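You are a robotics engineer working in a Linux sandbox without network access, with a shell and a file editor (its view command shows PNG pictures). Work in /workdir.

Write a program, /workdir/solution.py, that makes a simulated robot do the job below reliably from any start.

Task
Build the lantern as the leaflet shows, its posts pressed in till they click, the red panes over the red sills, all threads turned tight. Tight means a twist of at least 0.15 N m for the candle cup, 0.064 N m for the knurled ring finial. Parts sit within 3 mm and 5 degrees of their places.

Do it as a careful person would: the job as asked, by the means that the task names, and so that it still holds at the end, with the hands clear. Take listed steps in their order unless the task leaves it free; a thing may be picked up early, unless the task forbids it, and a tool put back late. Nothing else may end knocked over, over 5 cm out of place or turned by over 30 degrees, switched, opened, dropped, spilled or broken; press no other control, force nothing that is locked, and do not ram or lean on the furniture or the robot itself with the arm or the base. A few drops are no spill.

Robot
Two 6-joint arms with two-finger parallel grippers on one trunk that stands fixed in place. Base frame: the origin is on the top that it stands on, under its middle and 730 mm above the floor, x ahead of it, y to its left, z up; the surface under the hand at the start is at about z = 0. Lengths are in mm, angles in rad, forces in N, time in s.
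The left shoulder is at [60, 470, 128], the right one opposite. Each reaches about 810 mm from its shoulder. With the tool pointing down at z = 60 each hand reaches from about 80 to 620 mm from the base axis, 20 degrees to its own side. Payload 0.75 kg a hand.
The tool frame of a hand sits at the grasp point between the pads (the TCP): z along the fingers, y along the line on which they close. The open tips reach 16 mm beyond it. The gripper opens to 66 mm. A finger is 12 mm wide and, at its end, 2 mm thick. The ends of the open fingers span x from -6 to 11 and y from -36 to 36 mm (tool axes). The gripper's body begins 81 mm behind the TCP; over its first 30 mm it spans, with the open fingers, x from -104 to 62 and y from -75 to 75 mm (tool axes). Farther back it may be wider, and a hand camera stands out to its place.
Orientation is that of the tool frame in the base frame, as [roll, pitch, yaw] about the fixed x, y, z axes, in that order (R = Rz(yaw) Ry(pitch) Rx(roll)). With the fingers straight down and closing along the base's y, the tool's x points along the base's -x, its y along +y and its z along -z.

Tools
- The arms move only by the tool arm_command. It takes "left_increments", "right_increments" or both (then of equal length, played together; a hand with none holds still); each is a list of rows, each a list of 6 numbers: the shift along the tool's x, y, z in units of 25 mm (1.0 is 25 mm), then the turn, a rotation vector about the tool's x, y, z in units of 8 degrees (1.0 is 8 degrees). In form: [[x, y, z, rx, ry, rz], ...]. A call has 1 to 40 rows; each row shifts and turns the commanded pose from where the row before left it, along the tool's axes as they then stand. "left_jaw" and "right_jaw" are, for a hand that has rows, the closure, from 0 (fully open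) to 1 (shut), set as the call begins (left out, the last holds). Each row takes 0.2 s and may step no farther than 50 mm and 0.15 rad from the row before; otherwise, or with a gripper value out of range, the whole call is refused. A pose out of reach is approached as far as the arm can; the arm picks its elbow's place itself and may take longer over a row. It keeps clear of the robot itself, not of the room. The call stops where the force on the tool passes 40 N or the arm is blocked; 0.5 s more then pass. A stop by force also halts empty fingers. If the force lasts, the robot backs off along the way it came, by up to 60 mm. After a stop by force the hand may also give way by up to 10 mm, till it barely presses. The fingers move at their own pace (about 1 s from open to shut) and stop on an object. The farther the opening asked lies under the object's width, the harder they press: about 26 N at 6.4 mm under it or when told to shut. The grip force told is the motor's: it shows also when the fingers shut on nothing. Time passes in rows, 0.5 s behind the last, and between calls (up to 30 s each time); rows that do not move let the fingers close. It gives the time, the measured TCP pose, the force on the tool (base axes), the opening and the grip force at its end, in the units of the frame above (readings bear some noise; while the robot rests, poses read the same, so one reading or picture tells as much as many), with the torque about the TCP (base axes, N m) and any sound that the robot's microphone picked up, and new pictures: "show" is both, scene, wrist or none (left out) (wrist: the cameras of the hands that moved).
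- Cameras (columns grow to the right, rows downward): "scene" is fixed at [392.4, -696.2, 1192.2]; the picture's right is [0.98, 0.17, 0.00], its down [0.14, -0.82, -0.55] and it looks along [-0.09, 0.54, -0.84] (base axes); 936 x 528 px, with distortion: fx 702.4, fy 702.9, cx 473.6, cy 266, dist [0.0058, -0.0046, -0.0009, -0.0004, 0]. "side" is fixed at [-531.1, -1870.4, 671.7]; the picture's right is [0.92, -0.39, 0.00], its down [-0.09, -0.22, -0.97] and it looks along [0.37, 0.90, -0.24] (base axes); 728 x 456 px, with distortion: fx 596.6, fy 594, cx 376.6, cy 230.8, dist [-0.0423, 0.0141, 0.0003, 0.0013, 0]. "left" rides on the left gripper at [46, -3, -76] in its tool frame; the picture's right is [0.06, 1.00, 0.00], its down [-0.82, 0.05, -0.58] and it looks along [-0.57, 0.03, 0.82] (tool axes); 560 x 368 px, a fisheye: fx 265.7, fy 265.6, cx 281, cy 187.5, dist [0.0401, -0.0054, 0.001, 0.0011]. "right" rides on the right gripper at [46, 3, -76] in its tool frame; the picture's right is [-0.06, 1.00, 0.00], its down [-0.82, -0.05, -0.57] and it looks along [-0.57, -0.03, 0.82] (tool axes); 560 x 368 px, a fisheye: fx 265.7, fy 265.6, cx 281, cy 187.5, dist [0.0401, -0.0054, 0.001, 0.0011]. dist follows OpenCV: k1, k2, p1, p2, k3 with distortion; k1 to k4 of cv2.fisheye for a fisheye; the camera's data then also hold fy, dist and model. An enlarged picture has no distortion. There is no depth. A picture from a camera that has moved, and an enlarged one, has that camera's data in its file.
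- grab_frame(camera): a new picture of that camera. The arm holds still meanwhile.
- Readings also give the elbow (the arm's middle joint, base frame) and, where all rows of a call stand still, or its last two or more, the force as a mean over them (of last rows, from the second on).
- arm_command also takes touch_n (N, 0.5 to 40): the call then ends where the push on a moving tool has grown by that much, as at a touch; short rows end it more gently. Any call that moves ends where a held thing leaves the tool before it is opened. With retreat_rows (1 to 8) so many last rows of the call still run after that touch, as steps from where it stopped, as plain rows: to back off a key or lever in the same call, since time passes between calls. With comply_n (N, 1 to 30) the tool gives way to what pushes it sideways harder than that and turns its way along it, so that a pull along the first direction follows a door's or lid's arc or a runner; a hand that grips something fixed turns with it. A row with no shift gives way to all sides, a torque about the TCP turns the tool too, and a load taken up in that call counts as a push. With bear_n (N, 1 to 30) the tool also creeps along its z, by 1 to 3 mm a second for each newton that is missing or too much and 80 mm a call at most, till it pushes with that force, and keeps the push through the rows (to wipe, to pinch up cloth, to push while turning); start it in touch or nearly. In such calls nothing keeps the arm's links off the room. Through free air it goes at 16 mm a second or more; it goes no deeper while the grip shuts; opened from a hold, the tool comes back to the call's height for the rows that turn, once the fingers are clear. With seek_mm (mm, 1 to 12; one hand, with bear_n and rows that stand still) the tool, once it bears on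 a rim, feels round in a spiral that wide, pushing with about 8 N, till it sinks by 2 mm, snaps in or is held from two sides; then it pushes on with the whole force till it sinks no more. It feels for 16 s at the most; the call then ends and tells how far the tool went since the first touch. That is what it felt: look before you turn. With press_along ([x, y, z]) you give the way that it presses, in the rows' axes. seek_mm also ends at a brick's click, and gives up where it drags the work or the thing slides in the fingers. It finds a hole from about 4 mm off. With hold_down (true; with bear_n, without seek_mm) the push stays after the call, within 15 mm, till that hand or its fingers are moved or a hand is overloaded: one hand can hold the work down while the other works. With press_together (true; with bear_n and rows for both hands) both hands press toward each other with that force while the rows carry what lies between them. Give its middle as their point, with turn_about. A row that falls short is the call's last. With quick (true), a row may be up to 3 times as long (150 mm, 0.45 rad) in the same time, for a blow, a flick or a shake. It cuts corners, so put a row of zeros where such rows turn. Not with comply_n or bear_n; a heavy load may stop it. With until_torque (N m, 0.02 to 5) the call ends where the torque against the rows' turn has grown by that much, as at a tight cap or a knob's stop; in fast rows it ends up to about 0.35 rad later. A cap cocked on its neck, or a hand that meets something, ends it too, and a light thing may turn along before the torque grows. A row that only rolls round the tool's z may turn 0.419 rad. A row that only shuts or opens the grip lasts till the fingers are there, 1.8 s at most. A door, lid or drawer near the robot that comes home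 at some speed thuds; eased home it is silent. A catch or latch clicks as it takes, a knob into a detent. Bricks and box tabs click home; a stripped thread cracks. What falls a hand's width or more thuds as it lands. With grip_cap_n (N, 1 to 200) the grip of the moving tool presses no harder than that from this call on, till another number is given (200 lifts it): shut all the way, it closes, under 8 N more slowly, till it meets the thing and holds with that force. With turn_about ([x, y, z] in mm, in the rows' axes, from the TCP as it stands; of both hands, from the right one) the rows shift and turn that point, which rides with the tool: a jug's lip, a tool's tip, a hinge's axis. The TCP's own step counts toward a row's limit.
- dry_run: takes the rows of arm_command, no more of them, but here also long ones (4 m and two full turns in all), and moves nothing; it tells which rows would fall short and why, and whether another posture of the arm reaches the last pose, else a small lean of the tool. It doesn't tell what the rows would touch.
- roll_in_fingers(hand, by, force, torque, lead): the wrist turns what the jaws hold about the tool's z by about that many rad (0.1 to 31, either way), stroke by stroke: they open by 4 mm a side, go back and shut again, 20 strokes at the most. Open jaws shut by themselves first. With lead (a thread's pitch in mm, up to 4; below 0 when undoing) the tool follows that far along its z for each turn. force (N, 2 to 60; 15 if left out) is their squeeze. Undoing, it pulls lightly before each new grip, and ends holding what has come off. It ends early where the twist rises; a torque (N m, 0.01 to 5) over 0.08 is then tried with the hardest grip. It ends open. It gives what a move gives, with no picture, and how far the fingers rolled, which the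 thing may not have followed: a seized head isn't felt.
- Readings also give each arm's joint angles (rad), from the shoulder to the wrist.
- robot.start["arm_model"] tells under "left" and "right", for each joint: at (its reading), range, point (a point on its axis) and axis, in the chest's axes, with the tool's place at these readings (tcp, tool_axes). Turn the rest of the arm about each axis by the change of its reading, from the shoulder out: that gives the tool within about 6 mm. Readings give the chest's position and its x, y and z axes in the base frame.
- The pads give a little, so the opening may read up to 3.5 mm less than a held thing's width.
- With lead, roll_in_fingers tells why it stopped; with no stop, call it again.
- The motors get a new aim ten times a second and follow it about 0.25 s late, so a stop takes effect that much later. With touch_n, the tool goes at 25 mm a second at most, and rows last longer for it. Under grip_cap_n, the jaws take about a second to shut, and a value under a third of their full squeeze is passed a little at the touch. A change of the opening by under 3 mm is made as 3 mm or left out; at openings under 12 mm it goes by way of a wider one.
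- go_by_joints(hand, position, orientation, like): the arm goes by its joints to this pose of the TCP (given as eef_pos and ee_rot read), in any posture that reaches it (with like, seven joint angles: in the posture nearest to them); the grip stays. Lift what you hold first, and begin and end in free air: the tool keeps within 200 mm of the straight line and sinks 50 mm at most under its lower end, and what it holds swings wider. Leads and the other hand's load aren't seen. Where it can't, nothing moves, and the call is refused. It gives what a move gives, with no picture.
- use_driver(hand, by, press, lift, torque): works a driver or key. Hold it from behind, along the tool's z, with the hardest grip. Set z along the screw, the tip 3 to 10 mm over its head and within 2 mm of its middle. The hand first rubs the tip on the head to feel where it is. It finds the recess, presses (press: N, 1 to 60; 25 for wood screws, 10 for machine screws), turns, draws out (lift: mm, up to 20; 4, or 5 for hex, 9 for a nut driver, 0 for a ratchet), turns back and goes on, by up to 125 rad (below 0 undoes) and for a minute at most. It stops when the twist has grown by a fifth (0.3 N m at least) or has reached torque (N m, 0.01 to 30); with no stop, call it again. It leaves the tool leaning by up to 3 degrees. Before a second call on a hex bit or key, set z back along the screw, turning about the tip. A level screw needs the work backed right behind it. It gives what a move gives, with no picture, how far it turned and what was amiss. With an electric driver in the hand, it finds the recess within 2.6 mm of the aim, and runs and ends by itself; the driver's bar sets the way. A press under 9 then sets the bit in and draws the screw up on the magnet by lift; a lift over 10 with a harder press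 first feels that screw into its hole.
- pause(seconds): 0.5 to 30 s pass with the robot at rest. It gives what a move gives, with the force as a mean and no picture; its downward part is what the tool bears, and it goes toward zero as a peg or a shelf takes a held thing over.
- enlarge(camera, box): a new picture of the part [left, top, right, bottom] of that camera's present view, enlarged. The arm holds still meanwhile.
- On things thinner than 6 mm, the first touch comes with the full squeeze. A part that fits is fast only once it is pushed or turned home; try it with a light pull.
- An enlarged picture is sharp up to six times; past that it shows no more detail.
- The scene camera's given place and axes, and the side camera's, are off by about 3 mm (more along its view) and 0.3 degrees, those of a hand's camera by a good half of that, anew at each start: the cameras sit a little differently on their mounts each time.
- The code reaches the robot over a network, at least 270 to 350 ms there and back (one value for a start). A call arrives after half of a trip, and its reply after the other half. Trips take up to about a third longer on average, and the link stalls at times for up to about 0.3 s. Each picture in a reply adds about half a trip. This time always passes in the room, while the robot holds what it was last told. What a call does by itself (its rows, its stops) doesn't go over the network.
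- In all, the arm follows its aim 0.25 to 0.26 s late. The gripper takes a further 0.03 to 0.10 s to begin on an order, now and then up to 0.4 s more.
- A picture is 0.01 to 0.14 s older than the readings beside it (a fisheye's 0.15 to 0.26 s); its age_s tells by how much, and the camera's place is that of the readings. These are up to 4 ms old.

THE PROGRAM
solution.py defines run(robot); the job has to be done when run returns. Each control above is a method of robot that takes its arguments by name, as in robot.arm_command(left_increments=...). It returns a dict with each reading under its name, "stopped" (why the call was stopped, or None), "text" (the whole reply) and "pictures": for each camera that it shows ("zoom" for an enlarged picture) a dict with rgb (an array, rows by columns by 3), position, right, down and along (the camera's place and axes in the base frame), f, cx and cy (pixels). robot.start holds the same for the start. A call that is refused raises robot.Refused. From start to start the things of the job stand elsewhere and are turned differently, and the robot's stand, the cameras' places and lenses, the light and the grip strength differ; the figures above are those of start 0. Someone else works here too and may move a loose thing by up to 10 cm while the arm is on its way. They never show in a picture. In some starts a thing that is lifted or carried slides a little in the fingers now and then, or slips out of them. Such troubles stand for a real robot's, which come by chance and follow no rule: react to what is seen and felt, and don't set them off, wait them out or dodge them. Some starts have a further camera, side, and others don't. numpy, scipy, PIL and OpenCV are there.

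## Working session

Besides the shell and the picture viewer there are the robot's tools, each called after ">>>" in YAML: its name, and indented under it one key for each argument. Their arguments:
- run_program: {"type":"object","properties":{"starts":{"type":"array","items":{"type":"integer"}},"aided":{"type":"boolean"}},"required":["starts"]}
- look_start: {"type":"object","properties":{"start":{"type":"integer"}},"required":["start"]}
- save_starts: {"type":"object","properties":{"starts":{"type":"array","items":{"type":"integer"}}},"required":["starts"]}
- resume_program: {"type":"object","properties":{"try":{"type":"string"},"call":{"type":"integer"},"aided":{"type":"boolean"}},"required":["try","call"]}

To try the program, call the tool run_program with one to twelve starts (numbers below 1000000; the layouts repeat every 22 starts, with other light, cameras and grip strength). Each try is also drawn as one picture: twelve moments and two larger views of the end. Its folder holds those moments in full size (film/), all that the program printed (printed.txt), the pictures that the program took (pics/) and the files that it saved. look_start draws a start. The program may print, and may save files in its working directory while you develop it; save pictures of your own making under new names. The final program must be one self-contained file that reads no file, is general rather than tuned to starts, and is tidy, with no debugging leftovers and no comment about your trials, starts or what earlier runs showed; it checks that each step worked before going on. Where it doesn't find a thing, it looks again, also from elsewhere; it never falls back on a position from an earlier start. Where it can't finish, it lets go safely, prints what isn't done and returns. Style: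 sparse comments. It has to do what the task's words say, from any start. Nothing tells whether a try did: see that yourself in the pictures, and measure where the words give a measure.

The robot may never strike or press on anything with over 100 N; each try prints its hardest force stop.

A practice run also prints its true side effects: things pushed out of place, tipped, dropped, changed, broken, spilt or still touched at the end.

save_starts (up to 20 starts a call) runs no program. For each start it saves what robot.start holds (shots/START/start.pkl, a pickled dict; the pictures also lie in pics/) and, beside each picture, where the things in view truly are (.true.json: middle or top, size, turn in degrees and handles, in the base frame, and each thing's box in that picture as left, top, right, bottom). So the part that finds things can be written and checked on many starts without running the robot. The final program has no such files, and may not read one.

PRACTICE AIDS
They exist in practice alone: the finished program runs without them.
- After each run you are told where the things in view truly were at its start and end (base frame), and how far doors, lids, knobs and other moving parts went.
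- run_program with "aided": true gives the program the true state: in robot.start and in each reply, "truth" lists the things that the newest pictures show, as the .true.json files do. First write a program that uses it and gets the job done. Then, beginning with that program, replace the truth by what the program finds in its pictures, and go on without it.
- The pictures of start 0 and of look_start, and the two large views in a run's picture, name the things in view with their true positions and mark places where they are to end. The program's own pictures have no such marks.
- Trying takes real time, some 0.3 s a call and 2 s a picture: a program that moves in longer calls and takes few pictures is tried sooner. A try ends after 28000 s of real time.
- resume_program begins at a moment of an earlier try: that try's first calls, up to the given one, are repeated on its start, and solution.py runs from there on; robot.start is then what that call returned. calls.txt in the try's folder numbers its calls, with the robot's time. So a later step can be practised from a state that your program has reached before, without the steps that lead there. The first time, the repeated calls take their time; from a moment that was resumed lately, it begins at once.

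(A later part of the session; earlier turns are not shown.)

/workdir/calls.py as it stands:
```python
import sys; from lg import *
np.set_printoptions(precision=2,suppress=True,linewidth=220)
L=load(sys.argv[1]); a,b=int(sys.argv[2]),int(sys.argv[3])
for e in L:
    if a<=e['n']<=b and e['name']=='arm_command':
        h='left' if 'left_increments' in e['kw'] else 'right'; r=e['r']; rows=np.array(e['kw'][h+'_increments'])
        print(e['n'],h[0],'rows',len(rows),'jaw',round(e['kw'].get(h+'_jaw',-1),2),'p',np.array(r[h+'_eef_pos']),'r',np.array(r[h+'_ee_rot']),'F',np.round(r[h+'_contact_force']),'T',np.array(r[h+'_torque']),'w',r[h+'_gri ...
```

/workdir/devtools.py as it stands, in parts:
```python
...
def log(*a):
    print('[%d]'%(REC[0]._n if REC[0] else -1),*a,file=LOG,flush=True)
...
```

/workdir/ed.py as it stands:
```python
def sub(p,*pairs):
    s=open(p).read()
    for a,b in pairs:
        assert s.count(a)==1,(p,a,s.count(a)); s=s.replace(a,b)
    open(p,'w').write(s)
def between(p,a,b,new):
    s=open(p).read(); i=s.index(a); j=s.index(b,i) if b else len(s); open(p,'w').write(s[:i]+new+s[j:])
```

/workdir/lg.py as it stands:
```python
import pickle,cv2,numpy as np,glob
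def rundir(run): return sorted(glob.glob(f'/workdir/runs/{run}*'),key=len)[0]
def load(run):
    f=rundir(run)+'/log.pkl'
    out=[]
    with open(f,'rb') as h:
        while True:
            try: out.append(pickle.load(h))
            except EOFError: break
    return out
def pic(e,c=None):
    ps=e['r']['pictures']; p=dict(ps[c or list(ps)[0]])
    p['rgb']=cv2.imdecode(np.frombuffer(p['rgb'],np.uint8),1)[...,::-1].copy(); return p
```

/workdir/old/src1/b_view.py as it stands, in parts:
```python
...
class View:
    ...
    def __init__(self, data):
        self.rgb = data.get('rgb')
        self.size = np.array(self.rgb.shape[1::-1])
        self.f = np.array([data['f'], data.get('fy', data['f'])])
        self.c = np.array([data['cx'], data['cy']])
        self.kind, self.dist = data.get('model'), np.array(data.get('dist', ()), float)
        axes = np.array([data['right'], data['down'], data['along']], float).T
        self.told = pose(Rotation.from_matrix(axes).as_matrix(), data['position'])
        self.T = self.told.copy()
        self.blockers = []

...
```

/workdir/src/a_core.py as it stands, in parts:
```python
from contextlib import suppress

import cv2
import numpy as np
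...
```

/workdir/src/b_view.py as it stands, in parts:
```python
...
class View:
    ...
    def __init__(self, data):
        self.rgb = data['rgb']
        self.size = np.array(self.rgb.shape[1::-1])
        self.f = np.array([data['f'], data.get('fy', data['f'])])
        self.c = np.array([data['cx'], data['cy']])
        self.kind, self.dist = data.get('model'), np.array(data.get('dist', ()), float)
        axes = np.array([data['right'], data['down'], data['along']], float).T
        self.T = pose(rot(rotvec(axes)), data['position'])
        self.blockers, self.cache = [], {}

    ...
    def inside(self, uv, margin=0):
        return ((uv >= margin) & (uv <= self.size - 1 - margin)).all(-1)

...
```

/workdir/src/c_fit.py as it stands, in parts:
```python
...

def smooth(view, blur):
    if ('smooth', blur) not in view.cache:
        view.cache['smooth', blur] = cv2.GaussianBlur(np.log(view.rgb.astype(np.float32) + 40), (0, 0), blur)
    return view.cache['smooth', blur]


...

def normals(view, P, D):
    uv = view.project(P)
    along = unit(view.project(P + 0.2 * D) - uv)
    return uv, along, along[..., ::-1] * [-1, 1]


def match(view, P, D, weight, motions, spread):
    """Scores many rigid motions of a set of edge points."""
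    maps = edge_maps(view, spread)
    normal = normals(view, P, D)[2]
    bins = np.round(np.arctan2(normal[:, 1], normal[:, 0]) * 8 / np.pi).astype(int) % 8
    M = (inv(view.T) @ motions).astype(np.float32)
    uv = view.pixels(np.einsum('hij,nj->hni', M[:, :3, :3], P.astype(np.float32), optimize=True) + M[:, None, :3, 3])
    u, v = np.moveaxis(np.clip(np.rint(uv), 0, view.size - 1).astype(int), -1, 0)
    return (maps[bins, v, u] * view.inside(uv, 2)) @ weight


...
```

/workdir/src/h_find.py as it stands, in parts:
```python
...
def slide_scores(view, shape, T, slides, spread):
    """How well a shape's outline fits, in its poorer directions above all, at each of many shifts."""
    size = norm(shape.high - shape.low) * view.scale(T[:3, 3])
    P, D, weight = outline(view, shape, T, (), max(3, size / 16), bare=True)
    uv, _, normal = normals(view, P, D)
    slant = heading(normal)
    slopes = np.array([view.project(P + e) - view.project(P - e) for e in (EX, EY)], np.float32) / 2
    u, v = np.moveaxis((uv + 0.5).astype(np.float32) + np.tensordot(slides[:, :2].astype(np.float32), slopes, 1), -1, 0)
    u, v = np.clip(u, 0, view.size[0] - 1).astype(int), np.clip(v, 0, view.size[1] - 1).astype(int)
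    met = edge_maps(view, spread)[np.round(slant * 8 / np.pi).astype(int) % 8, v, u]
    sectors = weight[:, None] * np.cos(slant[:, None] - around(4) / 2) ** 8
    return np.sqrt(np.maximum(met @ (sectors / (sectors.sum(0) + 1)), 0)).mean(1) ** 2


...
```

View /workdir/runs/017_start30/film.png

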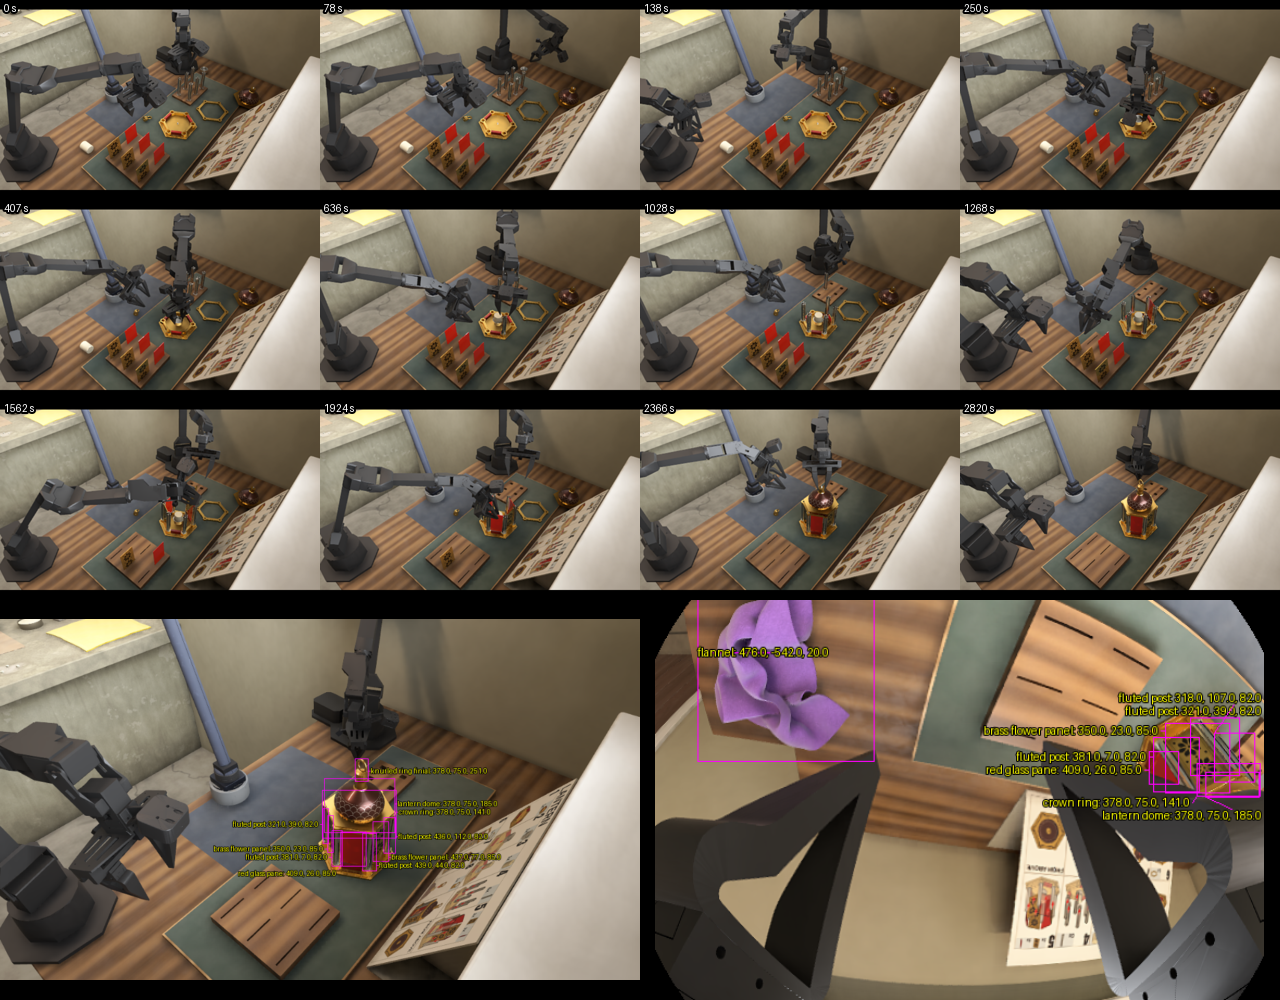

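```bash
cd /workdir && export OMP_NUM_THREADS=1 OPENBLAS_NUM_THREADS=1; python - <<'EOF'
from ed import *
between('src/c_fit.py','def smooth(view, blur):','def normals(','''@lru_cache(5)
def smooth(view, blur):
    return cv2.GaussianBlur(np.log(view.rgb.astype(np.float32) + 40), (0, 0), blur)


@lru_cache(8)
def edge_maps(view, spread):
    """How clearly, in per cent, an edge of each of 8 directions passes within some pixels of each pixel."""
    gx, gy = (cv2.Sobel(smooth(view, 1.0), cv2.CV_32F, i, 1 - i, scale=1 / 8) for i in (1, 0))
    xx, yy, xy = (cv2.GaussianBlur(np.einsum('ijk,ijk->ij', a, b), (0, 0), 0.8) for a, b in ((gx, gx), (gy, gy), (gx, gy)))
    size, angle = np.sqrt(np.hypot(xx - yy, 2 * xy)), np.arctan2(2 * xy, xx - yy)
    clear = 100 * size ** 2 / (size ** 2 + (0.03 + 2 * np.median(size)) ** 2)
    disc = cv2.getStructuringElement(cv2.MORPH_ELLIPSE, (2 * int(spread * 0.6) + 1,) * 2)
    maps = np.empty((8,) + size.shape, np.int8)
    for k in range(8):
        aligned = clear * np.maximum(np.cos(angle - k * np.pi / 4), 0) ** 2
        maps[k] = np.rint(cv2.GaussianBlur(cv2.dilate(aligned, disc), (0, 0), 0.5 * spread))
    return maps - np.rint(0.7 * maps.mean(0)).astype(np.int8)


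''')
sub('src/c_fit.py',("(maps[bins, v, u] * view.inside(uv, 2)) @ weight","(maps[bins, v, u] * view.inside(uv, 2)) @ weight / 100"))
sub('src/h_find.py',("% 8, v, u]\n","% 8, v, u] / 100\n"))
sub('src/b_view.py',("self.blockers, self.cache = [], {}","self.blockers = []"))
sub('src/a_core.py',("from contextlib import suppress\n","from contextlib import suppress\nfrom functools import lru_cache\n"))
EOF
python mem.py | tail -20; grep -n "cache" src/*.py
```

```text
1 grab_frame [(528, 936, 3)] cur 93 shared 46 peak 93
2 grab_frame [(368, 560, 3)] cur 157 shared 50 peak 157
3 grab_frame [(368, 560, 3)] cur 158 shared 50 peak 172
4 arm_command [] cur 150 shared 50 peak 172
5 grab_frame [(368, 560, 3)] cur 150 shared 50 peak 172
6 enlarge [(560, 560, 3)] cur 148 shared 50 peak 172
7 enlarge [(560, 560, 3)] cur 162 shared 50 peak 172
8 enlarge [(560, 560, 3)] cur 158 shared 50 peak 181
9 enlarge [(560, 560, 3)] cur 159 shared 50 peak 181
10 enlarge [(560, 560, 3)] cur 159 shared 50 peak 181
11 enlarge [(560, 560, 3)] cur 168 shared 50 peak 182
12 enlarge [(560, 560, 3)] cur 164 shared 50 peak 182
13 enlarge [(560, 560, 3)] cur 170 shared 50 peak 182
14 enlarge [(560, 560, 3)] cur 162 shared 50 peak 184
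17 enlarge [(560, 560, 3)] cur 174 shared 50 peak 184
18 arm_command [] cur 174 shared 50 peak 184
19 grab_frame [(368, 560, 3)] cur 174 shared 50 peak 184
20 enlarge [(560, 560, 3)] cur 164 shared 50 peak 184
22 grab_frame [(368, 560, 3)] cur 164 shared 50 peak 184
23 enlarge [(560, 560, 3)] cur 164 shared 50 peak 184
src/a_core.py:2:from functools import lru_cache
src/c_fit.py:128:@lru_cache(5)
src/c_fit.py:133:@lru_cache(8)
```

```bash
cd /workdir && cat > lv.sh <<'EOF'
#!/bin/bash
# lv.sh RUN a b [pattern]
d=$(ls -d runs/$1* | head -1)
awk -v a=$2 -v b=$3 'match($0,/^\[[0-9]+\]/){n=substr($0,2,RLENGTH-2)+0} n>=a&&n<=b' $d/log.txt | grep -E "${4:-.}" | grep -v "> travel" | sed -E 's/ sd \[.*//; s/  +/ /g; s/\[ /[/g; s/\. / /g; s/\.\]/]/g' | cut -c1-170
EOF
chmod +x lv.sh; ./lv.sh 017_start30 0 62 | head -150
```

```text
[2] look left score 0.74 corr [9.4 -2.4 -1.2 3.6 -5.3 -3.4]
[3] look right score 0.75 corr [2.2 -2.8 -2.4 0.5 2.5 -0.2]
[3] > search 
[3] > vantage left 
[5] look left score 0.76 corr [1.3 0.4 1.4 -0.5 -0.3 0.1]
[5] guesses dome 0.79/0.86[532, 459, 55] 0.78/0.87[532, 459, 55]
[6] guesses dome 0.72/0.81[531, 459, 57] 0.72/0.82[531, 459, 57]
[7] guesses dome 0.34/0.41[375, 97, 62] 0.32/0.48[387, 95, 62]
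[7] guesses crown ring 0.91/0.97[444, 260, 14] 0.91/0.96[444, 260, 15]
[8] guesses crown ring 0.92/0.97[445, 260, 15] 0.92/0.97[445, 260, 15]
[9] guesses crown ring 
[9] guesses candle 0.39/0.62[593, 477, 19] 0.30/0.45[582, 473, 22]
[10] guesses candle 0.23/0.27[590, 468, 19] 0.19/0.29[596, 478, 15]
[10] guesses candle cup 0.57/0.67[585, 465, 18] 0.51/0.64[582, 479, 18]
[11] guesses candle cup 0.19/0.25[587, 465, 16] 0.19/0.24[586, 465, 18]
[12] guesses candle cup 0.23/0.29[582, 465, 16] 0.23/0.41[561, 446, 19]
[12] guesses finial 0.52/0.73[510, 441, 19] 0.43/0.58[380, 155, 31]
[13] guesses finial 0.32/0.41[518, 430, 23] 0.32/0.38[500, 444, 19]
[14] guesses finial 0.33/0.42[376, 151, 28] 0.31/0.37[383, 146, 26]
[14] > confirm left crown ring 
[14] > vantage left 
[16] look left score 0.75 corr [-0.1 0.2 0.5 -0.1 -0.1 0.1]
[17] guesses crown ring 0.94/0.96[444, 260, 15] 0.94/0.96[444, 260, 15]
[17] > confirm left dome 
[17] > vantage left 
[19] look left score 0.72 corr [0.6 -1.6 1.4 0.1 -0.2 0.1]
[20] guesses dome 0.86/0.91[532, 458, 54] 0.86/0.91[532, 458, 54]
[20] > vantage left 
[22] look left score 0.78 corr [-0.8 -1.3 0.3 -0.2 -0.1 0.3]
[22] guesses candle 0.37/0.51[224, 498, 23] 0.35/0.46[221, 505, 25]
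[23] guesses candle 0.32/0.41[221, 503, 32] 0.26/0.30[215, 514, 13]
[23] guesses candle cup 0.57/0.67[207, 510, 19] 0.56/0.68[214, 507, 16]
[24] guesses candle cup 0.85/0.88[216, 507, 18] 0.57/0.69[208, 512, 23]
[24] guesses finial 0.28/0.48[208, 506, 10] 0.27/0.42[202, 467, 19]
[24] > confirm left candle cup 
[24] > vantage left 
[26] look left score 0.82 corr [0.2 -0.4 0.1 -0.1 -0.1 0.1]
[27] guesses candle cup 0.89/0.90[214, 508, 19] 0.69/0.79[221, 506, 21]
[27] > vantage left 
[29] look left score 0.79 corr [-0.3 -0.3 -1.3 -0.1 -0.2 0.2]
[29] guesses candle 0.37/0.57[259, -84, 30] 0.35/0.47[247, 6, 27]
[30] guesses candle 0.10/0.39[260, -98, 29] 0.09/0.37[259, -93, 29]
[31] guesses candle 0.27/0.33[261, 5, 27] 0.26/0.33[247, 6, 27]
[31] guesses finial 0.63/0.83[256, 8, 22] 0.52/0.75[256, 8, 21]
[32] guesses finial 0.66/0.73[256, 6, 20] 0.62/0.71[256, 6, 20]
[33] guesses finial 0.36/0.41[258, 21, 34] 0.34/0.43[255, 18, 32]
[33] > confirm left finial 
[33] > vantage left 
[35] look left score 0.78 corr [1.7 1.3 -0.7 0.2 0.7 -0.1]
[36] guesses finial 0.54/0.65[256, 5, 22] 0.54/0.65[256, 5, 22]
[36] > vantage left 
[38] look left score 0.79 corr [-0.5 0.5 -2.7 0.4 -0.1 0 ]
[38] guesses candle 0.11/0.39[218, -280, 17]
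[38] > vantage right 
[40] look right score 0.80 corr [1 -0.2 2.2 0.1 0.2 0.1]
[40] guesses candle 0.45/1.00[193, -284, 18] 0.43/0.94[192, -286, 18]
[41] guesses candle 0.81/0.99[195, -283, 18] 0.44/0.72[194, -283, 18]
[41] > confirm right candle 
[41] > vantage right 
[43] look right score 0.59 corr [2.3 -1.4 -1.2 0.1 0.6 0 ]
[44] guesses candle 0.62/0.80[193, -284, 20] 0.61/0.80[193, -284, 20]
[44] < search cpu 88.1
[44] > sort_panes
[44] > vantage right 
[46] look right score 0.67 corr [0.4 0.5 -0 -0.1 0.1 0.1]
[46] =redness [1.46 1.33 0.84 0.52 0.53 0.43]
[46] > track right
[47] look right score 0.67 corr [0.2 -0 0.2 -0 0 -0 ]
[47] fit BASE score 0.62/0.54 n 100 x [0.3 -0.1 0 -0 -0 -0.2]
[47] =track [0.3 0.1 0 0 0 -0.2]
[47] > ready_finial
[47] > search 
[47] > lay_out finial 
[47] > take finial left 
[47] > approach finial left 
[49] look left score 0.85 corr [-0.2 1.1 -1.4 0.4 -0.1 0.2]
[49] fit FINIAL score 0.65/0.51 n 80 x [0.3 0 -1.4 0.1 -0 -0.5]
[51] look left score 0.83 corr [-0.1 -0.3 0.4 -0 0.1 -0 ]
[51] fit FINIAL score 0.71/0.56 n 102 x [0.1 -0.3 -0.5 -0.1 0.1 0.6]
[52] settle True calls 0 left [0.3 0.9 0.4 -0.2 -0.3 -0.3]
[53] =grip left (0,) 23.5
[55] look left score 0.83 corr [-0.1 -0 -0.2 -0 -0 -0 ]
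[55] fit FINIAL score 0.84/0.65 n 102 x [0 -0 0.5 0.1 -0.5 -0.2]
[55] =take finial left lean 100 w 23.5 hold [-1.2 0 0.4 0.3 -0.3 -0.5]
[55] > set_down left 
[55] > bring left 
[57] look left score 0.90 corr [1.3 0.7 -0.7 0.1 0.2 -0 ]
[57] fit FINIAL score 0.72/0.63 n 102 x [0 0.2 -0.4 0.1 0 -0.1]
[59] look left score 0.89 corr [-0 -0.2 -0.3 0 0.1 0 ]
[59] fit FINIAL score 0.71/0.59 n 101 x [0 0.1 -0.3 0.1 0.2 0 ]
[60] settle True calls 0 left [1.9 -0.1 0.3 0.2 -0.4 0.3]
[60] > let_go left
[61] =grip left (41.5,) 41.5
[61] > withdraw left
[62] < lay_out cpu 11.5
[62] < ready_finial cpu 11.6
[62] FOUND dome (array([532., 458., 54]), 7)
[62] FOUND crown ring (array([444., 260., 15]), 0)
[62] FOUND candle (array([193., -284., 20]), 90)
[62] FOUND candle cup (array([214., 508., 19]), 0)
[62] FOUND finial (array([182., -0., 10]), 104)
[62] CHECKPOINT survey cpu 103 real 828 rss 446
[62] STEP 0 candle cup
[62] > mount 
[62] > take candle cup left 
[62] > approach candle cup left 
```

```bash
cd /workdir && ./lv.sh 017_start30 63 171 "SEEN|=|!|> (verify|sight|tighten)" ; echo; ./lv.sh 017_start31 50 165 "SEEN|=|!|> (verify|sight|tighten)"; python calls.py 017_start31 130 165 | cut -c1-150
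```

```text
[72] =grip left (0,) 41.8
[74] =take candle cup left lean 10 w 41.8 hold [-0 0.2 4.9 -0.1 -0 0.8]
[78] SEEN candle cup [9.7 0.9 17 -0.2 -2.6 0 ] depth 7.6 F [2 -2 2]
[87] SEEN candle cup [-0.1 -1.2 11 1 0.3 0 ] depth 7.6 F [1 -1 -3]
[95] SEEN candle cup [0.7 -0.9 11.6 -0.2 -0.3 0 ] depth 7.6 F [-3 3 -2]
[98] SEEN candle cup [-0 -0.1 4.2 0.3 -0.9 0 ] depth 7.6 F [-5 3 2]
[100] =grip left (59.5,) 59.5
[103] =measure 5.22
[104] > tighten 
[106] =grip left (0, 10) 42.8
[107] =turn 0.06 lean 0 span 4.8 w 42.8 [-1 2 6]
[108] =turn 0.06 lean 0 span 4.8 w 42.5 [-3 3 4]
[109] =turn 0.04 lean 0 span 4.8 w 42.5 [1 1 4]
[110] =turn 0.04 lean 0 span 4.8 w 42.5 [-1 0 3]
[111] =turn 0.02 lean 0 span 4.8 w 42.5 [1 -0 4]
[112] =turn 0.01 lean 0 span 4.8 w 42.5 [-0 1 3]
[113] =turn 0.03 lean 0 span 4.8 w 42.5 [-2 2 4]
[114] =turn 0.04 lean 0 span 4.8 w 42.5 [-1 0 4]
[115] =turn 0.05 lean 0 span 4.8 w 42.5 [-2 2 5]
[116] =turn 0.05 lean 0 span 4.8 w 42.5 [-1 0 3]
[117] =turn 0.07 lean 0 span 4.8 w 42.5 [-3 2 2]
[118] =turn 0.04 lean 0 span 4.8 w 42.2 [-2 -0 3]
[119] =turn 0.04 lean 0 span 4.8 w 41.8 [2 -2 8]
[120] =turn 0.07 lean 0 span 4.8 w 41.8 [0 -0 4]
[121] =turn 0.03 lean 0 span 4.8 w 41.8 [3 -2 7]
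[122] =turn 0.10 lean 0 span 4.8 w 41.8 [1 -1 4]
[123] =turn 0.06 lean 0 span 4.8 w 41.8 [1 -2 5]
[124] =grip left (62.4,) 61.9
[127] =measure 4.35
[128] =grip left (0, 10) 42.8
[130] =turn 0.08 lean 0 span 4.8 w 41.8 [3 -4 -3]
[131] =grip left (62.4,) 62.9
[134] =measure 3.60
[135] =grip left (0, 10) 42.5
[137] =turn 0.00 lean 0 span 4.8 w 41.8 [2 1 1]
[138] =grip left (62.4,) 61.9
[141] =measure 2.84
[142] =grip left (0, 10) 42.5
[144] =turn 0.03 lean 0 span 4.8 w 41.8 [4 -4 1]
[145] =grip left (62.4,) 61.9
[148] =measure 2.06
[149] =grip left (0, 10) 42.8
[151] =turn 0.03 lean 0 span 4.8 w 42.2 [4 -3 0]
[152] =grip left (62.4,) 61.9
[155] =measure 1.40
[156] =grip left (0, 10) 42.8
[158] =turn 0.00 lean 0 span 4.8 w 42.2 [5 -6 -1]
[159] =grip left (62.4,) 62.2
[162] =measure 1.14
[163] =grip left (0, 20) 42.8
[164] =turn 0.40 lean 0 span 4.8 w 42.5 [-1 -0 5]
[167] =feel 0.39
[168] =grip left (62.4,) 62.6
[169] > verify left 
[171] =track [1.3 0.6 0 0 0 -1.3]

[55] =grip left (0,) 42.5
[57] =take candle cup left lean 20 w 42.5 hold [0.4 0.7 -0.2 -0.3 1.3 0.6]
[61] SEEN candle cup [2.8 -0.7 21.2 0.3 -1.6 -0 ] depth 7.6 F [6 -7 0]
[71] SEEN candle cup [1.8 -1.3 13 -1.1 -0.5 -0 ] depth 7.6 F [-6 6 -2]
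[78] SEEN candle cup [0 -0.7 11.8 -0.9 -0.3 0 ] depth 7.6 F [2 -2 -2]
[81] SEEN candle cup [-0.3 0.1 4.2 0.5 -0.6 0 ] depth 7.6 F [-2 1 4]
[83] =grip left (59.8,) 59.8
[87] =measure 5.30
[88] > tighten 
[89] =grip left (0, 10) 42.8
[90] =turn 0.05 lean 0 span 4.8 w 42.8 [3 -2 -3]
[91] =turn 0.05 lean 0 span 4.8 w 42.8 [-1 2 -0]
[92] =turn 0.04 lean 0 span 4.8 w 42.8 [-2 4 -3]
[93] =turn 0.05 lean 0 span 4.8 w 42.8 [-5 6 1]
[94] =turn 0.04 lean 0 span 4.8 w 42.8 [2 -2 -4]
[95] =turn 0.05 lean 0 span 4.8 w 42.8 [-2 2 -6]
[96] =turn 0.07 lean 0 span 4.8 w 42.8 [-4 4 -1]
[97] =turn 0.07 lean 0 span 4.8 w 42.8 [3 -6 -2]
[98] =turn 0.04 lean 0 span 4.8 w 42.8 [4 -6 -1]
[99] =turn 0.03 lean 0 span 4.8 w 42.8 [-3 5 -3]
[100] =turn 0.06 lean 0 span 4.8 w 42.8 [1 -1 -5]
[101] =turn 0.04 lean 0 span 4.8 w 42.8 [4 -7 -1]
[102] =turn 0.06 lean 0 span 4.8 w 42.8 [-0 -0 -7]
[103] =turn 0.05 lean 0 span 4.8 w 42.8 [5 -6 -1]
[104] =turn 0.00 lean 0 span 4.8 w 42.5 [1 -2 -0]
[105] =turn 0.06 lean 0 span 4.8 w 42.5 [2 -3 -3]
[106] =turn 0.07 lean 0 span 4.8 w 42.5 [2 -3 -4]
[107] =grip left (62.4,) 62.6
[110] =measure 4.37
[113] =grip left (0, 10) 41.8
[115] =turn 0.05 lean 0 span 4.8 w 41.8 [3 -4 0]
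[116] =grip left (62.4,) 62.9
[119] =measure 3.60
[121] =grip left (0, 10) 42.2
[123] =turn 0.06 lean 0 span 4.8 w 41.8 [4 -6 1]
[124] =grip left (62.4,) 61.9
[127] =measure 2.86
[129] =grip left (0, 10) 42.2
[131] =turn 0.09 lean 0 span 4.8 w 41.8 [2 -4 2]
[132] =grip left (62.4,) 62.9
[135] =measure 2.13
[137] =grip left (0, 10) 42.5
[139] =turn 0.06 lean 0 span 4.8 w 41.8 [4 -7 -0]
[140] =grip left (62.4,) 61.9
[143] =measure 1.42
[147] =grip left (0, 10) 42.2
[148] !! left stopped: stopped in row 27 (left hand): the held thing left the tool; the commanded pose is now the measured one heard: None
[148] ! trouble in tighten the hand was stopped at the candle cup
[148] ! trouble in screw_down the hand was stopped at the candle cup
[148] ! trouble in mount the hand was stopped at the candle cup
[149] =grip left (36.7,) 36.7
[153] =track [5.9 -19.9 0 0 0 -11.8]
[153] > sight_in candle cup 
[154] =sight_in candle cup True [-1.3 1.8 2.8 -0.2 -0.2 -0 ]
[156] =measure 1.44
[157] > tighten 
[161] =grip left (0, 10) 42.2
[162] =turn 0.27 lean 0 span 4.8 w 42.5 [-2 -2 3]
[163] =turn 0.19 lean 0 span 4.8 w 41.8 [-4 2 1]
[164] ! trouble in tighten the fingers slid off the candle cup
[164] ! trouble in screw_down the fingers slid off the candle cup
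[164] ! trouble in mount the fingers slid off the candle cup
[165] =grip left (56.8,) 56.8
130 l rows 40 jaw -1 p [372.4  63.8  54.5] r [ 3.14 -0.04 -0.2 ] F [ 2. -3.  2.] T [0.19 0.16 0.08] w 41.8 9.7  
131 l rows 1 jaw -1 p [372.4  63.8  54.5] r [ 3.14 -0.04 -0.2 ] F [ 2. -4.  2.] T [0.2  0.13 0.09] w 41.8 10.2  
132 l rows 3 jaw 0.05 p [372.4  63.8  54.4] r [ 3.14 -0.04 -0.21] F [ 0. -1. -1.] T [-0.09 -0.01 -0.01] w 62.9 0.0  
133 l rows 40 jaw -1 p [375.3  65.4  54.9] r [-3.11 -0.01 -1.69] F [ 4. -6. -1.] T [0.12 0.04 0.01] w 62.9 0.1  
134 l rows 1 jaw -1 p [375.3  65.4  54.9] r [-3.11 -0.01 -1.69] F [ 4. -6. -1.] T [0.13 0.04 0.01] w 62.9 0.0  
136 l rows 6 jaw -1 p [373.7  65.   54.8] r [-3.12 -0.02 -1.69] F [-0.  1. -0.] T [ 0.06  0.04 -0.04] w 62.9 0.0  
137 l rows 3 jaw 1.0 p [374.5  65.1  54.9] r [-3.12 -0.02 -1.69] F [-1.  1. -0.] T [ 0.03  0.04 -0.02] w 42.5 8.4  
138 l rows 40 jaw -1 p [373.7  63.5  53.6] r [ 3.13 -0.04 -0.21] F [ 4. -7. -0.] T [0.21 0.11 0.06] w 41.8 9.2  
139 l rows 1 jaw -1 p [373.7  63.5  53.6] r [ 3.13 -0.04 -0.21] F [ 4. -7. -0.] T [0.25 0.07 0.06] w 41.8 8.7  
140 l rows 3 jaw 0.05 p [373.4  64.   53.6] r [ 3.14 -0.04 -0.21] F [ 2. -2. -1.] T [-0.11 -0.07  0.01] w 61.9 0.1  
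141 l rows 40 jaw -1 p [376.1  65.6  55.3] r [-3.11 -0.01 -1.69] F [ 5. -6. -0.] T [0.06 0.09 0.01] w 61.9 0.0  
142 l rows 1 jaw -1 p [376.1  65.7  55.2] r [-3.11 -0.01 -1.69] F [ 4. -6. -1.] T [0.05 0.1  0.02] w 61.9 0.0  
144 l rows 5 jaw -1 p [374.3  65.7  55.2] r [-3.11 -0.01 -1.69] F [ 0.  0. -0.] T [0.06 0.07 0.01] w 61.9 0.1  
145 l rows 5 jaw -1 p [374.4  65.6  55.3] r [-3.11 -0.01 -1.7 ] F [-2.  3. -1.] T [ 0.    0.01 -0.03] w 61.9 0.1  
146 l rows 5 jaw -1 p [374.8  62.9  53.1] r [-3.11 -0.02 -1.69] F [-1.  2.  1.] T [0.08 0.03 0.02] w 61.9 0.0  
147 l rows 3 jaw 1.0 p [374.4  63.   50.9] r [-3.11 -0.02 -1.69] F [-2.  2.  2.] T [ 0.06  0.06 -0.04] w 42.2 9.3  
148 l rows 40 jaw -1 p [382.4  69.1  50.6] r [ 3.1  -0.01  1.44] F [-1.  0.  5.] T [-0.08  0.02 -0.05] w 18.7 4.6 stopped in row 27 (left hand): the h
149 l rows 3 jaw 0.44 p [382.9  68.6  50.8] r [ 3.1  -0.01  1.44] F [-0. -0.  0.] T [ 0.   -0.04 -0.01] w 36.7 0.1  
150 l rows 7 jaw -1 p [380.8  68.1  99. ] r [3.1  0.   1.45] F [-1.  0. -2.] T [-0.04 -0.06 -0.02] w 36.7 0.0  
152 l rows 13 jaw 0.0 p [319.  139.2 220. ] r [3.13 0.3  2.19] F [ 3. -4.  2.] T [ 0.1   0.05 -0.01] w 66.0 0.1  
155 l rows 31 jaw 0.05 p [378.5  48.   82. ] r [-3.11 -0.01 -1.7 ] F [-4.  6. -2.] T [-0.11 -0.02  0.01] w 62.9 0.1  
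157 l rows 7 jaw -1 p [380.1  43.8  55.7] r [-3.11 -0.01 -1.7 ] F [ 1. -0.  1.] T [0.05 0.1  0.02] w 62.9 0.0  
158 l rows 5 jaw -1 p [379.2  45.4  52.9] r [-3.11 -0.01 -1.7 ] F [ 3. -2.  1.] T [-0.04 -0.03  0.03] w 62.9 0.1  
159 l rows 5 jaw -1 p [378.9  45.9  52.9] r [-3.11 -0.01 -1.7 ] F [-1.  1. -1.] T [-0.11 -0.08  0.02] w 62.9 0.1  
160 l rows 5 jaw -1 p [379.7  44.6  55. ] r [-3.11 -0.01 -1.7 ] F [-3.  3. -2.] T [-0.1  -0.04  0.  ] w 62.9 0.1  
161 l rows 3 jaw 1.0 p [379.6  43.4  56.1] r [-3.11 -0.01 -1.7 ] F [-3.  2. -1.] T [-0.14 -0.12 -0.02] w 42.2 9.5  
162 l rows 6 jaw -1 p [378.8  41.1  54.6] r [-3.1  -0.02 -1.97] F [-2. -2.  3.] T [-0.07 -0.02  0.27] w 42.5 10.8  
163 l rows 6 jaw -1 p [376.3  41.9  54.4] r [-3.11  0.   -2.25] F [-4.  2.  1.] T [-0.03  0.01  0.19] w 41.8 8.5  
164 l rows 6 jaw -1 p [377.6  42.6  54. ] r [-3.11  0.01 -2.55] F [-5.  3.  4.] T [0.15 0.19 0.05] w 38.8 9.7  
165 l rows 3 jaw 0.14 p [381.6  42.8  54.2] r [-3.1   0.02 -2.54] F [-1.  2.  1.] T [0.02 0.09 0.04] w 56.8 0.0  
```

```bash
cd /workdir && grep -l until_torque runs/*/solution.py | head -20; grep -n until_torque exp*.py old/* 2>/dev/null | cut -c1-220; grep -h "torque" runs/*/log.txt | grep '!!' | cut -c1-200 | head -20; ./lv.sh 017_start30 1265 1315 "SEEN|=|!|> (verify|sight|tighten)"; python calls.py 017_start30 1296 1315 | cut -c1-150
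```

```text
[1265] =track [-3.8 4.6 -0 0 0 -1.6]
[1272] =grip right (0,) 23.1
[1274] =take finial right lean 80 w 23.1 hold [-0.6 -0.7 -0.3 0.4 -0.5 -0.3]
[1278] SEEN finial [-6.3 -0.9 32.4 1.3 -0.2 -0 ] depth 8.0 F [5 5 0]
[1282] SEEN finial [-1.4 -1.7 10.6 -0.2 -0.3 -0 ] depth 8.0 F [1 -0 -2]
[1290] SEEN finial [0.1 0.1 6.2 0.2 -0 -0 ] depth 8.0 F [6 6 -2]
[1292] =grip right (40.8,) 40.8
[1297] =measure 4.00
[1298] > tighten 
[1308] =grip left (0, 10) 0.0
[1309] ! trouble in tighten the hand was stopped at the finial
[1309] ! trouble in screw_down the hand was stopped at the finial
[1309] ! trouble in mount the hand was stopped at the finial
[1310] =grip left (18.0,) 17.0
[1311] !! left stopped: stopped in row 3 (left hand): the arm was blocked (hand on the robot's body); the commanded pose is now the measured one heard: None
[1312] =grip right (58.8,) 58.8
[1315] ! trouble in travel no clear way for the left arm
[1315] ! trouble in vantage no clear way for the left arm
[1315] ! trouble in track no clear way for the left arm
 r=f(self,*a,**k); log(' ='+name,*show(self,r,*a)); return r
 self.vantage(arm, self.base.corners, 300, 55 * DEG, shun=shun[1:])
 self.travel(arm, Q[best], jaw=None if arm.held else JAW)
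 r=f(self,*a,**k); log(' ='+name,*show(self,r,*a)); return r
 self.send([self.aim], jaw=opening, grip_cap_n=force)
1296 l rows 6 jaw 0.36 p [371.6  76.  278.2] r [ 3.13  0.27 -2.63] F [ 0. -1. -2.] T [0.14 0.01 0.03] w 41.8 0.1  
1298 l rows 15 jaw -1 p [371.4  75.9 278.3] r [ 3.13  0.27 -2.63] F [-0. -1. -1.] T [0.14 0.1  0.06] w 41.8 0.1  
1299 l rows 40 jaw -1 p [357.9  83.2 278.5] r [-3.12  0.24 -2.63] F [ 5. -8.  5.] T [0.15 0.05 0.02] w 41.8 0.1  
1300 l rows 40 jaw -1 p [341.5 101.  259.6] r [-3.1   0.21 -2.6 ] F [ 3. -6.  4.] T [ 0.12  0.05 -0.03] w 41.8 0.0  
1301 l rows 40 jaw -1 p [316.5 126.9 231.7] r [-3.1   0.17 -2.55] F [ 3. -5.  2.] T [ 0.08  0.01 -0.03] w 41.8 0.0  
1302 l rows 40 jaw -1 p [285.4 162.8 197.7] r [-3.09  0.12 -2.49] F [ 3. -4.  2.] T [ 0.13  0.03 -0.01] w 41.8 0.0  
1303 l rows 40 jaw -1 p [247.8 206.6 158.1] r [-3.1   0.08 -2.42] F [ 2. -3.  1.] T [ 0.11  0.04 -0.03] w 41.8 0.2  
1304 l rows 40 jaw -1 p [206.6 256.6 112.7] r [-3.1   0.03 -2.34] F [ 2. -3.  0.] T [ 0.1   0.03 -0.02] w 41.8 0.0  
1305 l rows 40 jaw -1 p [161.2 311.3  61.8] r [-3.12 -0.01 -2.24] F [ 1. -4. -0.] T [ 0.14  0.04 -0.02] w 41.8 0.1  
1306 l rows 14 jaw -1 p [146.3 332.1  38.9] r [ 3.12 -0.   -2.2 ] F [ 7. -9. -6.] T [ 0.11  0.07 -0.03] w 41.8 0.0  
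1307 l rows 40 jaw -1 p [145.5 333.4  37. ] r [ 3.12 -0.   -2.19] F [ 6. -7. -5.] T [-0.02  0.03 -0.01] w 41.8 0.1  
1308 l rows 3 jaw 1.0 p [144.8 334.1  35.7] r [ 3.12 -0.   -2.2 ] F [ 5. -7. -7.] T [-0.05 -0.03 -0.01] w 0.0 7.3  
1309 l rows 18 jaw -1 p [135.3 349.5  23.4] r [ 3.08  0.01 -2.22] F [ 5. -9. -8.] T [ 0.12  0.   -0.02] w 0.0 6.1  
1310 l rows 3 jaw 0.73 p [135.6 348.5  23.2] r [ 3.09  0.   -2.23] F [  7. -13.  -6.] T [ 0.41  0.16 -0.1 ] w 17.0 0.0  
1311 l rows 7 jaw -1 p [135.7 351.1  17.5] r [ 3.12  0.03 -2.34] F [-15.   4.  34.] T [-0.5   0.29 -0.13] w 13.9 0.0 stopped in row 3 (left hand): the
1312 r rows 3 jaw 0.11 p [ 346.1 -341.5  277.2] r [-3.12  0.3  -2.71] F [-0.  0.  0.] T [-0.06  0.02  0.01] w 58.8 0.1  
1313 r rows 7 jaw -1 p [ 336.5 -346.8  316.7] r [-3.13  0.28 -2.72] F [-1.  1. -2.] T [ 0.04 -0.11 -0.02] w 58.8 0.0  
1315 r rows 5 jaw -1 p [ 345.7 -337.6  273.3] r [-3.1   0.29 -2.69] F [0. 1. 1.] T [-0.08  0.1   0.01] w 58.8 0.2  
```

```bash
cd /workdir && ./lv.sh 017_start30 1293 1309; python - <<'EOF'
from lg import *
np.set_printoptions(precision=2,suppress=True,linewidth=220)
L=load('017_start30')
for e in L[1293:1302]:
    if e['name']=='arm_command':
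        h='left' if 'left_increments' in e['kw'] else 'right'
        rows=np.array(e['kw'][h+'_increments'])
        print(e['n'],h,len(rows),rows.sum(0)*[25,25,25,8,8,8],e['r'][h+'_eef_pos'],e['r'][h+'_ee_rot'],e['r'][h+'_joint angles'],[l for l in e['r']['text'].split('\n') if not l.startswith(('right_','chest','left_','clock'))])
EOF
```

```text
[1297] look left score 0.72 corr [-6.3 5.2 -2.1 0.5 0.5 0.5]
[1297] fit KNURL score 0.82/0.58 n 49 x [1.4 -1 2.9 0.1 -0 0 ]
[1297] =measure 4.00
[1298] > tighten 
[1307] settle False calls 9 left [-232.6 258 -209 -9.9 12.7 17.7]
[1308] =grip left (0, 10) 0.0
[1309] ! trouble in tighten the hand was stopped at the finial
[1309] ! trouble in screw_down the hand was stopped at the finial
[1309] ! trouble in mount the hand was stopped at the finial
[1309] > free left
1293 right 7 [-19.66   4.08 -52.35   0.29  -0.06  -1.75] [399.4, 36.4, 248.4] [-3.104, 1.34, -0.979] [0.658, 0.806, 0.0, 0.759, 1.337, 1.47, -1.552] ["right joints allow a turn about the tool's z of: [4.538, -1.396]"]
1294 right 27 [ 247.71  -47.86 -212.84   63.2    40.86   84.41] [346.4, -341.1, 276.9] [-3.119, 0.297, -2.711] [0.438, -0.333, 0.0, 1.782, -0.026, 1.398, 0.01] ["right joints allow a turn about the tool's z of: [2.967, -2.967]"]
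1295 left 40 [ -15.75   47.91   59.73  -39.29   -3.01 -161.5 ] [430.2, 157.2, 268.0] [2.974, 0.367, -2.452] [0.85, 0.744, 0.0, 0.328, -0.454, 2.187, 1.326] ["left joints allow a turn about the tool's z of: [4.363, -1.571]"]
1296 left 6 [ 83.21 -20.76 -50.78  13.42   5.83  10.03] [371.6, 76.0, 278.2] [3.129, 0.266, -2.628] [1.007, 0.771, 0.0, 0.199, -0.318, 2.147, 1.342] ["left joints allow a turn about the tool's z of: [4.363, -1.571]"]
1298 left 15 [-0.84  0.75 23.32  1.95  1.12 -1.71] [371.4, 75.9, 278.3] [3.129, 0.266, -2.63] [1.007, 0.771, 0.0, 0.197, -0.318, 2.149, 1.342] ['left hand out of reach, approached as far as the arm can: row 1 (row 1: the arm is stretched; short by 13.0 mm and 0.017 rad)', "left joints allow a turn about the tool's z of: [4.363, -1.571]"]
1299 left 40 [ 6.43 13.1  -0.95  2.05  1.68 -0.12] [357.9, 83.2, 278.5] [-3.115, 0.236, -2.63] [1.009, 0.522, 0.0, 0.66, -0.248, 1.913, 1.428] ["left joints allow a turn about the tool's z of: [4.363, -1.571]"]
1300 left 40 [ 9.73 23.68 17.9  -0.1   1.73 -1.99] [341.5, 101.0, 259.6] [-3.105, 0.206, -2.599] [1.007, 0.361, 0.0, 0.984, -0.208, 1.751, 1.504] ["left joints allow a turn about the tool's z of: [4.538, -1.396]"]
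1301 left 40 [11.24 36.46 25.45 -0.3   2.16 -2.67] [316.5, 126.9, 231.7] [-3.103, 0.166, -2.552] [1.005, 0.209, 0.0, 1.295, -0.166, 1.6, 1.583] ["left joints allow a turn about the tool's z of: [4.538, -1.396]"]
```

```bash
cd /workdir && ./lv.sh 017_start30 931 1265 "SEEN|=[ts]|!|> (verify|sight|tighten|put|bring)" | grep -v "trouble in [^m]" | cut -c1-100
```

```text
[931] =track [-0.5 1.5 0 0 0 -2.1]
[940] =take crown ring left lean 0 w 11.6 hold [-0.9 -0.1 0.6 0 -0.1 -0.4]
[940] > bring left 
[945] SEEN crown ring [2.9 -2.7 16.8 1.2 -0.4 -0.5] depth 9.0 F [6 -5 1]
[953] SEEN crown ring [-0 0.4 12.2 -0.2 -0.6 0.2] depth 9.0 F [2 -2 -2]
[956] SEEN crown ring [-0 -0.9 0.6 0.5 -0.4 -0.2] depth 9.0 F [-2 3 0]
[958] > verify right 
[959] > sight_in crown ring 
[961] =sight_in crown ring True [0.7 -0.3 -0.1 -0.2 -0.1 0.1]
[962] =track [-0.4 4.4 0 0 0 -1.7]
[973] =take dome left lean 30 w 23.1 hold [-0.6 -0.4 -0.5 0.2 0.2 0.1]
[973] > bring left 
[976] SEEN dome [-0.8 -3.3 20.7 1.5 -0.1 -0.7] depth 7.0 F [4 -4 0]
[986] SEEN dome [0 0.6 11.3 0.6 -0.5 -0.6] depth 7.0 F [-2 2 -3]
[989] SEEN dome [2.5 -1.2 10.6 0.9 -1.4 -0.9] depth 7.0 F [-6 6 9]
[992] SEEN dome [3 -1 11.2 1.5 -0.9 -1.2] depth 7.0 F [-8 9 7]
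[994] SEEN dome [4.3 1.2 9.1 1.5 -0.9 0.4] depth 7.0 F [-8 9 7]
[1001] SEEN dome [-0.6 -0.8 11.2 -0.6 -0.1 -0.1] depth 7.0 F [-2 1 -4]
[1005] SEEN dome [-0 -0.4 11.3 -0.4 -0.2 -0.1] depth 7.0 F [0 -2 -1]
[1008] SEEN dome [0.6 -1.5 9.1 -0.3 -0.2 -0 ] depth 7.0 F [-6 8 9]
[1011] SEEN dome [0.8 -1.1 10 0.4 0.4 -0.2] depth 7.0 F [-8 10 6]
[1013] SEEN dome [0.8 -0.9 9.9 0.3 0.4 -0.1] depth 7.0 F [-8 10 6]
[1018] SEEN dome [-1.2 0.2 11.8 -0.2 0.1 -0.5] depth 7.0 F [2 -2 -3]
[1021] SEEN dome [0.3 -1.4 9.1 -0.1 -0 -0.6] depth 7.0 F [-7 6 10]
[1024] SEEN dome [0.4 -1 9.9 0.6 0.3 -0.8] depth 7.0 F [-7 8 6]
[1026] SEEN dome [0.3 -0.9 10.2 0.6 0.2 -0.9] depth 7.0 F [-7 8 6]
[1029] SEEN dome [0.6 -0.7 10.4 1.3 0.8 -1.2] depth 7.0 F [-9 10 7]
[1032] SEEN dome [0.8 -0.3 10.9 1.8 1 -1.6] depth 7.0 F [-7 7 10]
[1034] SEEN dome [0.8 -0.3 10.9 1.8 1 -1.6] depth 7.0 F [-7 7 10]
[1038] SEEN dome [-0.1 1.3 10.3 -0.4 -0.1 -0.2] depth 7.0 F [-2 2 -4]
[1041] SEEN dome [1.4 -0.6 9.3 -0.2 -0.1 -0.5] depth 7.0 F [-5 4 8]
[1044] SEEN dome [1.5 -0.6 9.5 0.1 0.2 -0.7] depth 7.0 F [-7 7 8]
[1046] SEEN dome [1.5 -0.5 9.5 0.1 0.1 -0.7] depth 7.0 F [-7 7 8]
[1055] SEEN dome [-1.7 -0 11.2 -0.1 0 -0.2] depth 7.0 F [-1 1 -3]
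[1058] SEEN dome [-2.3 -1.5 7.2 -0.2 0.3 -0.1] depth 7.0 F [-6 7 8]
[1061] SEEN dome [-2.6 -1.4 3.7 0.3 0.8 -0.2] depth 7.0 F [-3 4 3]
[1061] ! trouble in mount the dome does not go in
[1063] =track [-2.2 5.4 0 0 0 -1.5]
[1063] > bring left 
[1066] SEEN dome [-1.8 -0.6 25.6 0.4 0.8 -0.1] depth 7.0 F [1 0 -4]
[1076] SEEN dome [0.1 0.5 13.7 -0.4 -0.5 0.2] depth 7.0 F [3 -2 -2]
[1079] SEEN dome [0.3 -0.1 9.4 -0.1 -0.2 -0.3] depth 7.0 F [-1 1 0]
[1082] SEEN dome [1.7 -0.2 9.2 0 -0.5 -0.7] depth 7.0 F [-5 5 7]
[1085] SEEN dome [1.8 -0.1 9.2 0 -0.5 -0.7] depth 7.0 F [-5 4 5]
[1087] SEEN dome [1.8 -0.2 9.2 0.1 -0.5 -0.7] depth 7.0 F [-5 4 5]
[1093] SEEN dome [-0.4 -0.1 9.9 -0.2 -0.1 -0.1] depth 7.0 F [1 -1 -2]
[1096] SEEN dome [0.3 -0.1 9.6 0.1 -0.5 -0.4] depth 7.0 F [-5 4 5]
[1099] SEEN dome [1.1 -0.3 9.2 0.2 -0.6 -0.4] depth 7.0 F [-2 1 6]
[1101] SEEN dome [1.2 -0.3 9.3 0.1 -0.6 -0.4] depth 7.0 F [-2 1 6]
[1105] SEEN dome [-0.3 0.4 9.5 -0.1 -0.2 0.3] depth 7.0 F [-1 1 -1]
[1108] SEEN dome [0.8 0.3 9.2 0.1 -0.6 -0.1] depth 7.0 F [-2 2 6]
[1111] SEEN dome [1 0.3 9.3 0.3 -0.8 -0.3] depth 7.0 F [-3 2 4]
[1113] SEEN dome [1.1 0.3 9 0.3 -0.9 -0.3] depth 7.0 F [-3 2 4]
[1117] SEEN dome [0 -0.9 10.2 -0.2 -0.5 0.1] depth 7.0 F [-1 0 -1]
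[1120] SEEN dome [0.5 -1.6 8.8 -0.3 -0.8 -0.1] depth 7.0 F [-3 3 7]
[1123] SEEN dome [0.5 -1.5 8.9 -0.3 -0.8 -0.1] depth 7.0 F [-4 3 7]
[1125] SEEN dome [0.5 -1.5 8.8 -0.3 -0.8 0 ] depth 7.0 F [-4 3 7]
[1130] SEEN dome [0.1 1.1 10 -0.4 -0.2 -0.1] depth 7.0 F [1 -2 -2]
[1133] SEEN dome [0.1 1 9.2 -0 -0.1 -0.5] depth 7.0 F [-3 2 7]
[1136] SEEN dome [0.4 1 9.1 0.1 -0.2 -0.7] depth 7.0 F [-3 2 4]
[1138] SEEN dome [0.5 1 9 0.1 -0.3 -0.8] depth 7.0 F [-3 2 4]
[1142] SEEN dome [-1 0.3 11.3 -0.2 -0.4 0.1] depth 7.0 F [3 -2 -2]
[1145] SEEN dome [1.1 0.9 8.9 0.1 -0.4 -0.1] depth 7.0 F [-3 2 6]
[1148] SEEN dome [2.4 1.3 8.6 0.3 -0.8 -0.2] depth 7.0 F [-3 3 5]
[1148] ! trouble in mount the dome does not go in
[1150] =track [-3.7 5.6 -0 0 0 -1.4]
[1150] > put_aside left
[1150] > bring left 
[1165] =take dome left lean 20 w 23.1 hold [-1.4 0.1 -0.7 -0.4 -0.1 -0.2]
[1165] > bring left 
[1168] SEEN dome [-3.3 2.3 20.1 0.9 -0.4 2.5] depth 7.0 F [5 -5 -0]
[1176] SEEN dome [-0.1 0.3 12.3 -0.4 -0.5 0.2] depth 7.0 F [-2 2 -2]
[1179] SEEN dome [0.8 -0.7 8.6 -0.3 -0.5 0.1] depth 7.0 F [-7 5 4]
[1182] SEEN dome [0.8 -0.6 8.9 -0 -0.4 -0.1] depth 7.0 F [-5 6 5]
[1184] SEEN dome [0.9 -0.6 8.8 -0.1 -0.5 -0.1] depth 7.0 F [-5 6 5]
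[1193] SEEN dome [-0.3 0.1 11 0.3 -0.6 -0.2] depth 7.0 F [-0 0 -4]
[1196] SEEN dome [0.4 -0.8 8.9 0.2 -0.8 -0.2] depth 7.0 F [-4 5 4]
[1199] SEEN dome [0.5 -0.7 9.2 0.7 -0.6 -0.4] depth 7.0 F [-7 7 2]
[1201] SEEN dome [0.5 -0.6 9.1 0.6 -0.6 -0.4] depth 7.0 F [-7 7 2]
[1210] SEEN dome [-0.1 -0.4 11.7 -0.1 -0.2 -0 ] depth 7.0 F [-0 0 -3]
[1214] SEEN dome [-0.8 0.6 11.6 0.1 -0.2 -0.5] depth 7.0 F [-1 0 -4]
[1217] SEEN dome [0.5 -0.8 9.2 0.1 -0.3 -0.5] depth 7.0 F [-6 6 3]
[1220] SEEN dome [0.5 -0.9 9.3 0.1 -0.3 -0.4] depth 7.0 F [-5 7 2]
[1222] SEEN dome [0.5 -0.9 9.4 0.1 -0.3 -0.5] depth 7.0 F [-5 7 2]
[1225] SEEN dome [0.5 -1 9.4 0.1 -0.4 -0.5] depth 7.0 F [-4 5 5]
[1228] SEEN dome [0.5 -0.9 9.4 0.2 -0.3 -0.5] depth 7.0 F [-5 7 3]
[1230] SEEN dome [0.6 -0.9 9.1 0.1 -0.3 -0.5] depth 7.0 F [-5 7 3]
[1235] SEEN dome [0.9 1.4 11.4 0.2 -0.3 -0.1] depth 7.0 F [0 1 -3]
[1238] SEEN dome [2.3 0.3 8.9 0.1 -0.6 -0.2] depth 7.0 F [-6 7 4]
[1241] SEEN dome [2.5 0.2 8.8 0 -0.6 -0.3] depth 7.0 F [-6 6 2]
[1243] SEEN dome [2.4 0.3 8.9 0.1 -0.6 -0.3] depth 7.0 F [-6 6 2]
[1249] SEEN dome [-1.4 -0.8 11.8 -0.4 -0.4 -0.3] depth 7.0 F [-2 2 -3]
[1254] SEEN dome [-1.2 0.2 11.1 -0.2 -0.4 -0.2] depth 7.0 F [3 -3 -1]
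[1257] SEEN dome [-2.4 -1.2 3.3 0.1 0.4 -0.3] depth 7.0 F [-1 1 3]
[1260] > verify right 
[1261] > sight_in dome 
[1263] =sight_in dome True [0.9 0.5 2.2 0.4 0.3 -0.9]
[1263] > sight_in dome 
[1264] =sight_in dome True [0.4 0.8 1 0.2 -0.1 -0.7]
[1265] =track [-3.8 4.6 -0 0 0 -1.6]
```

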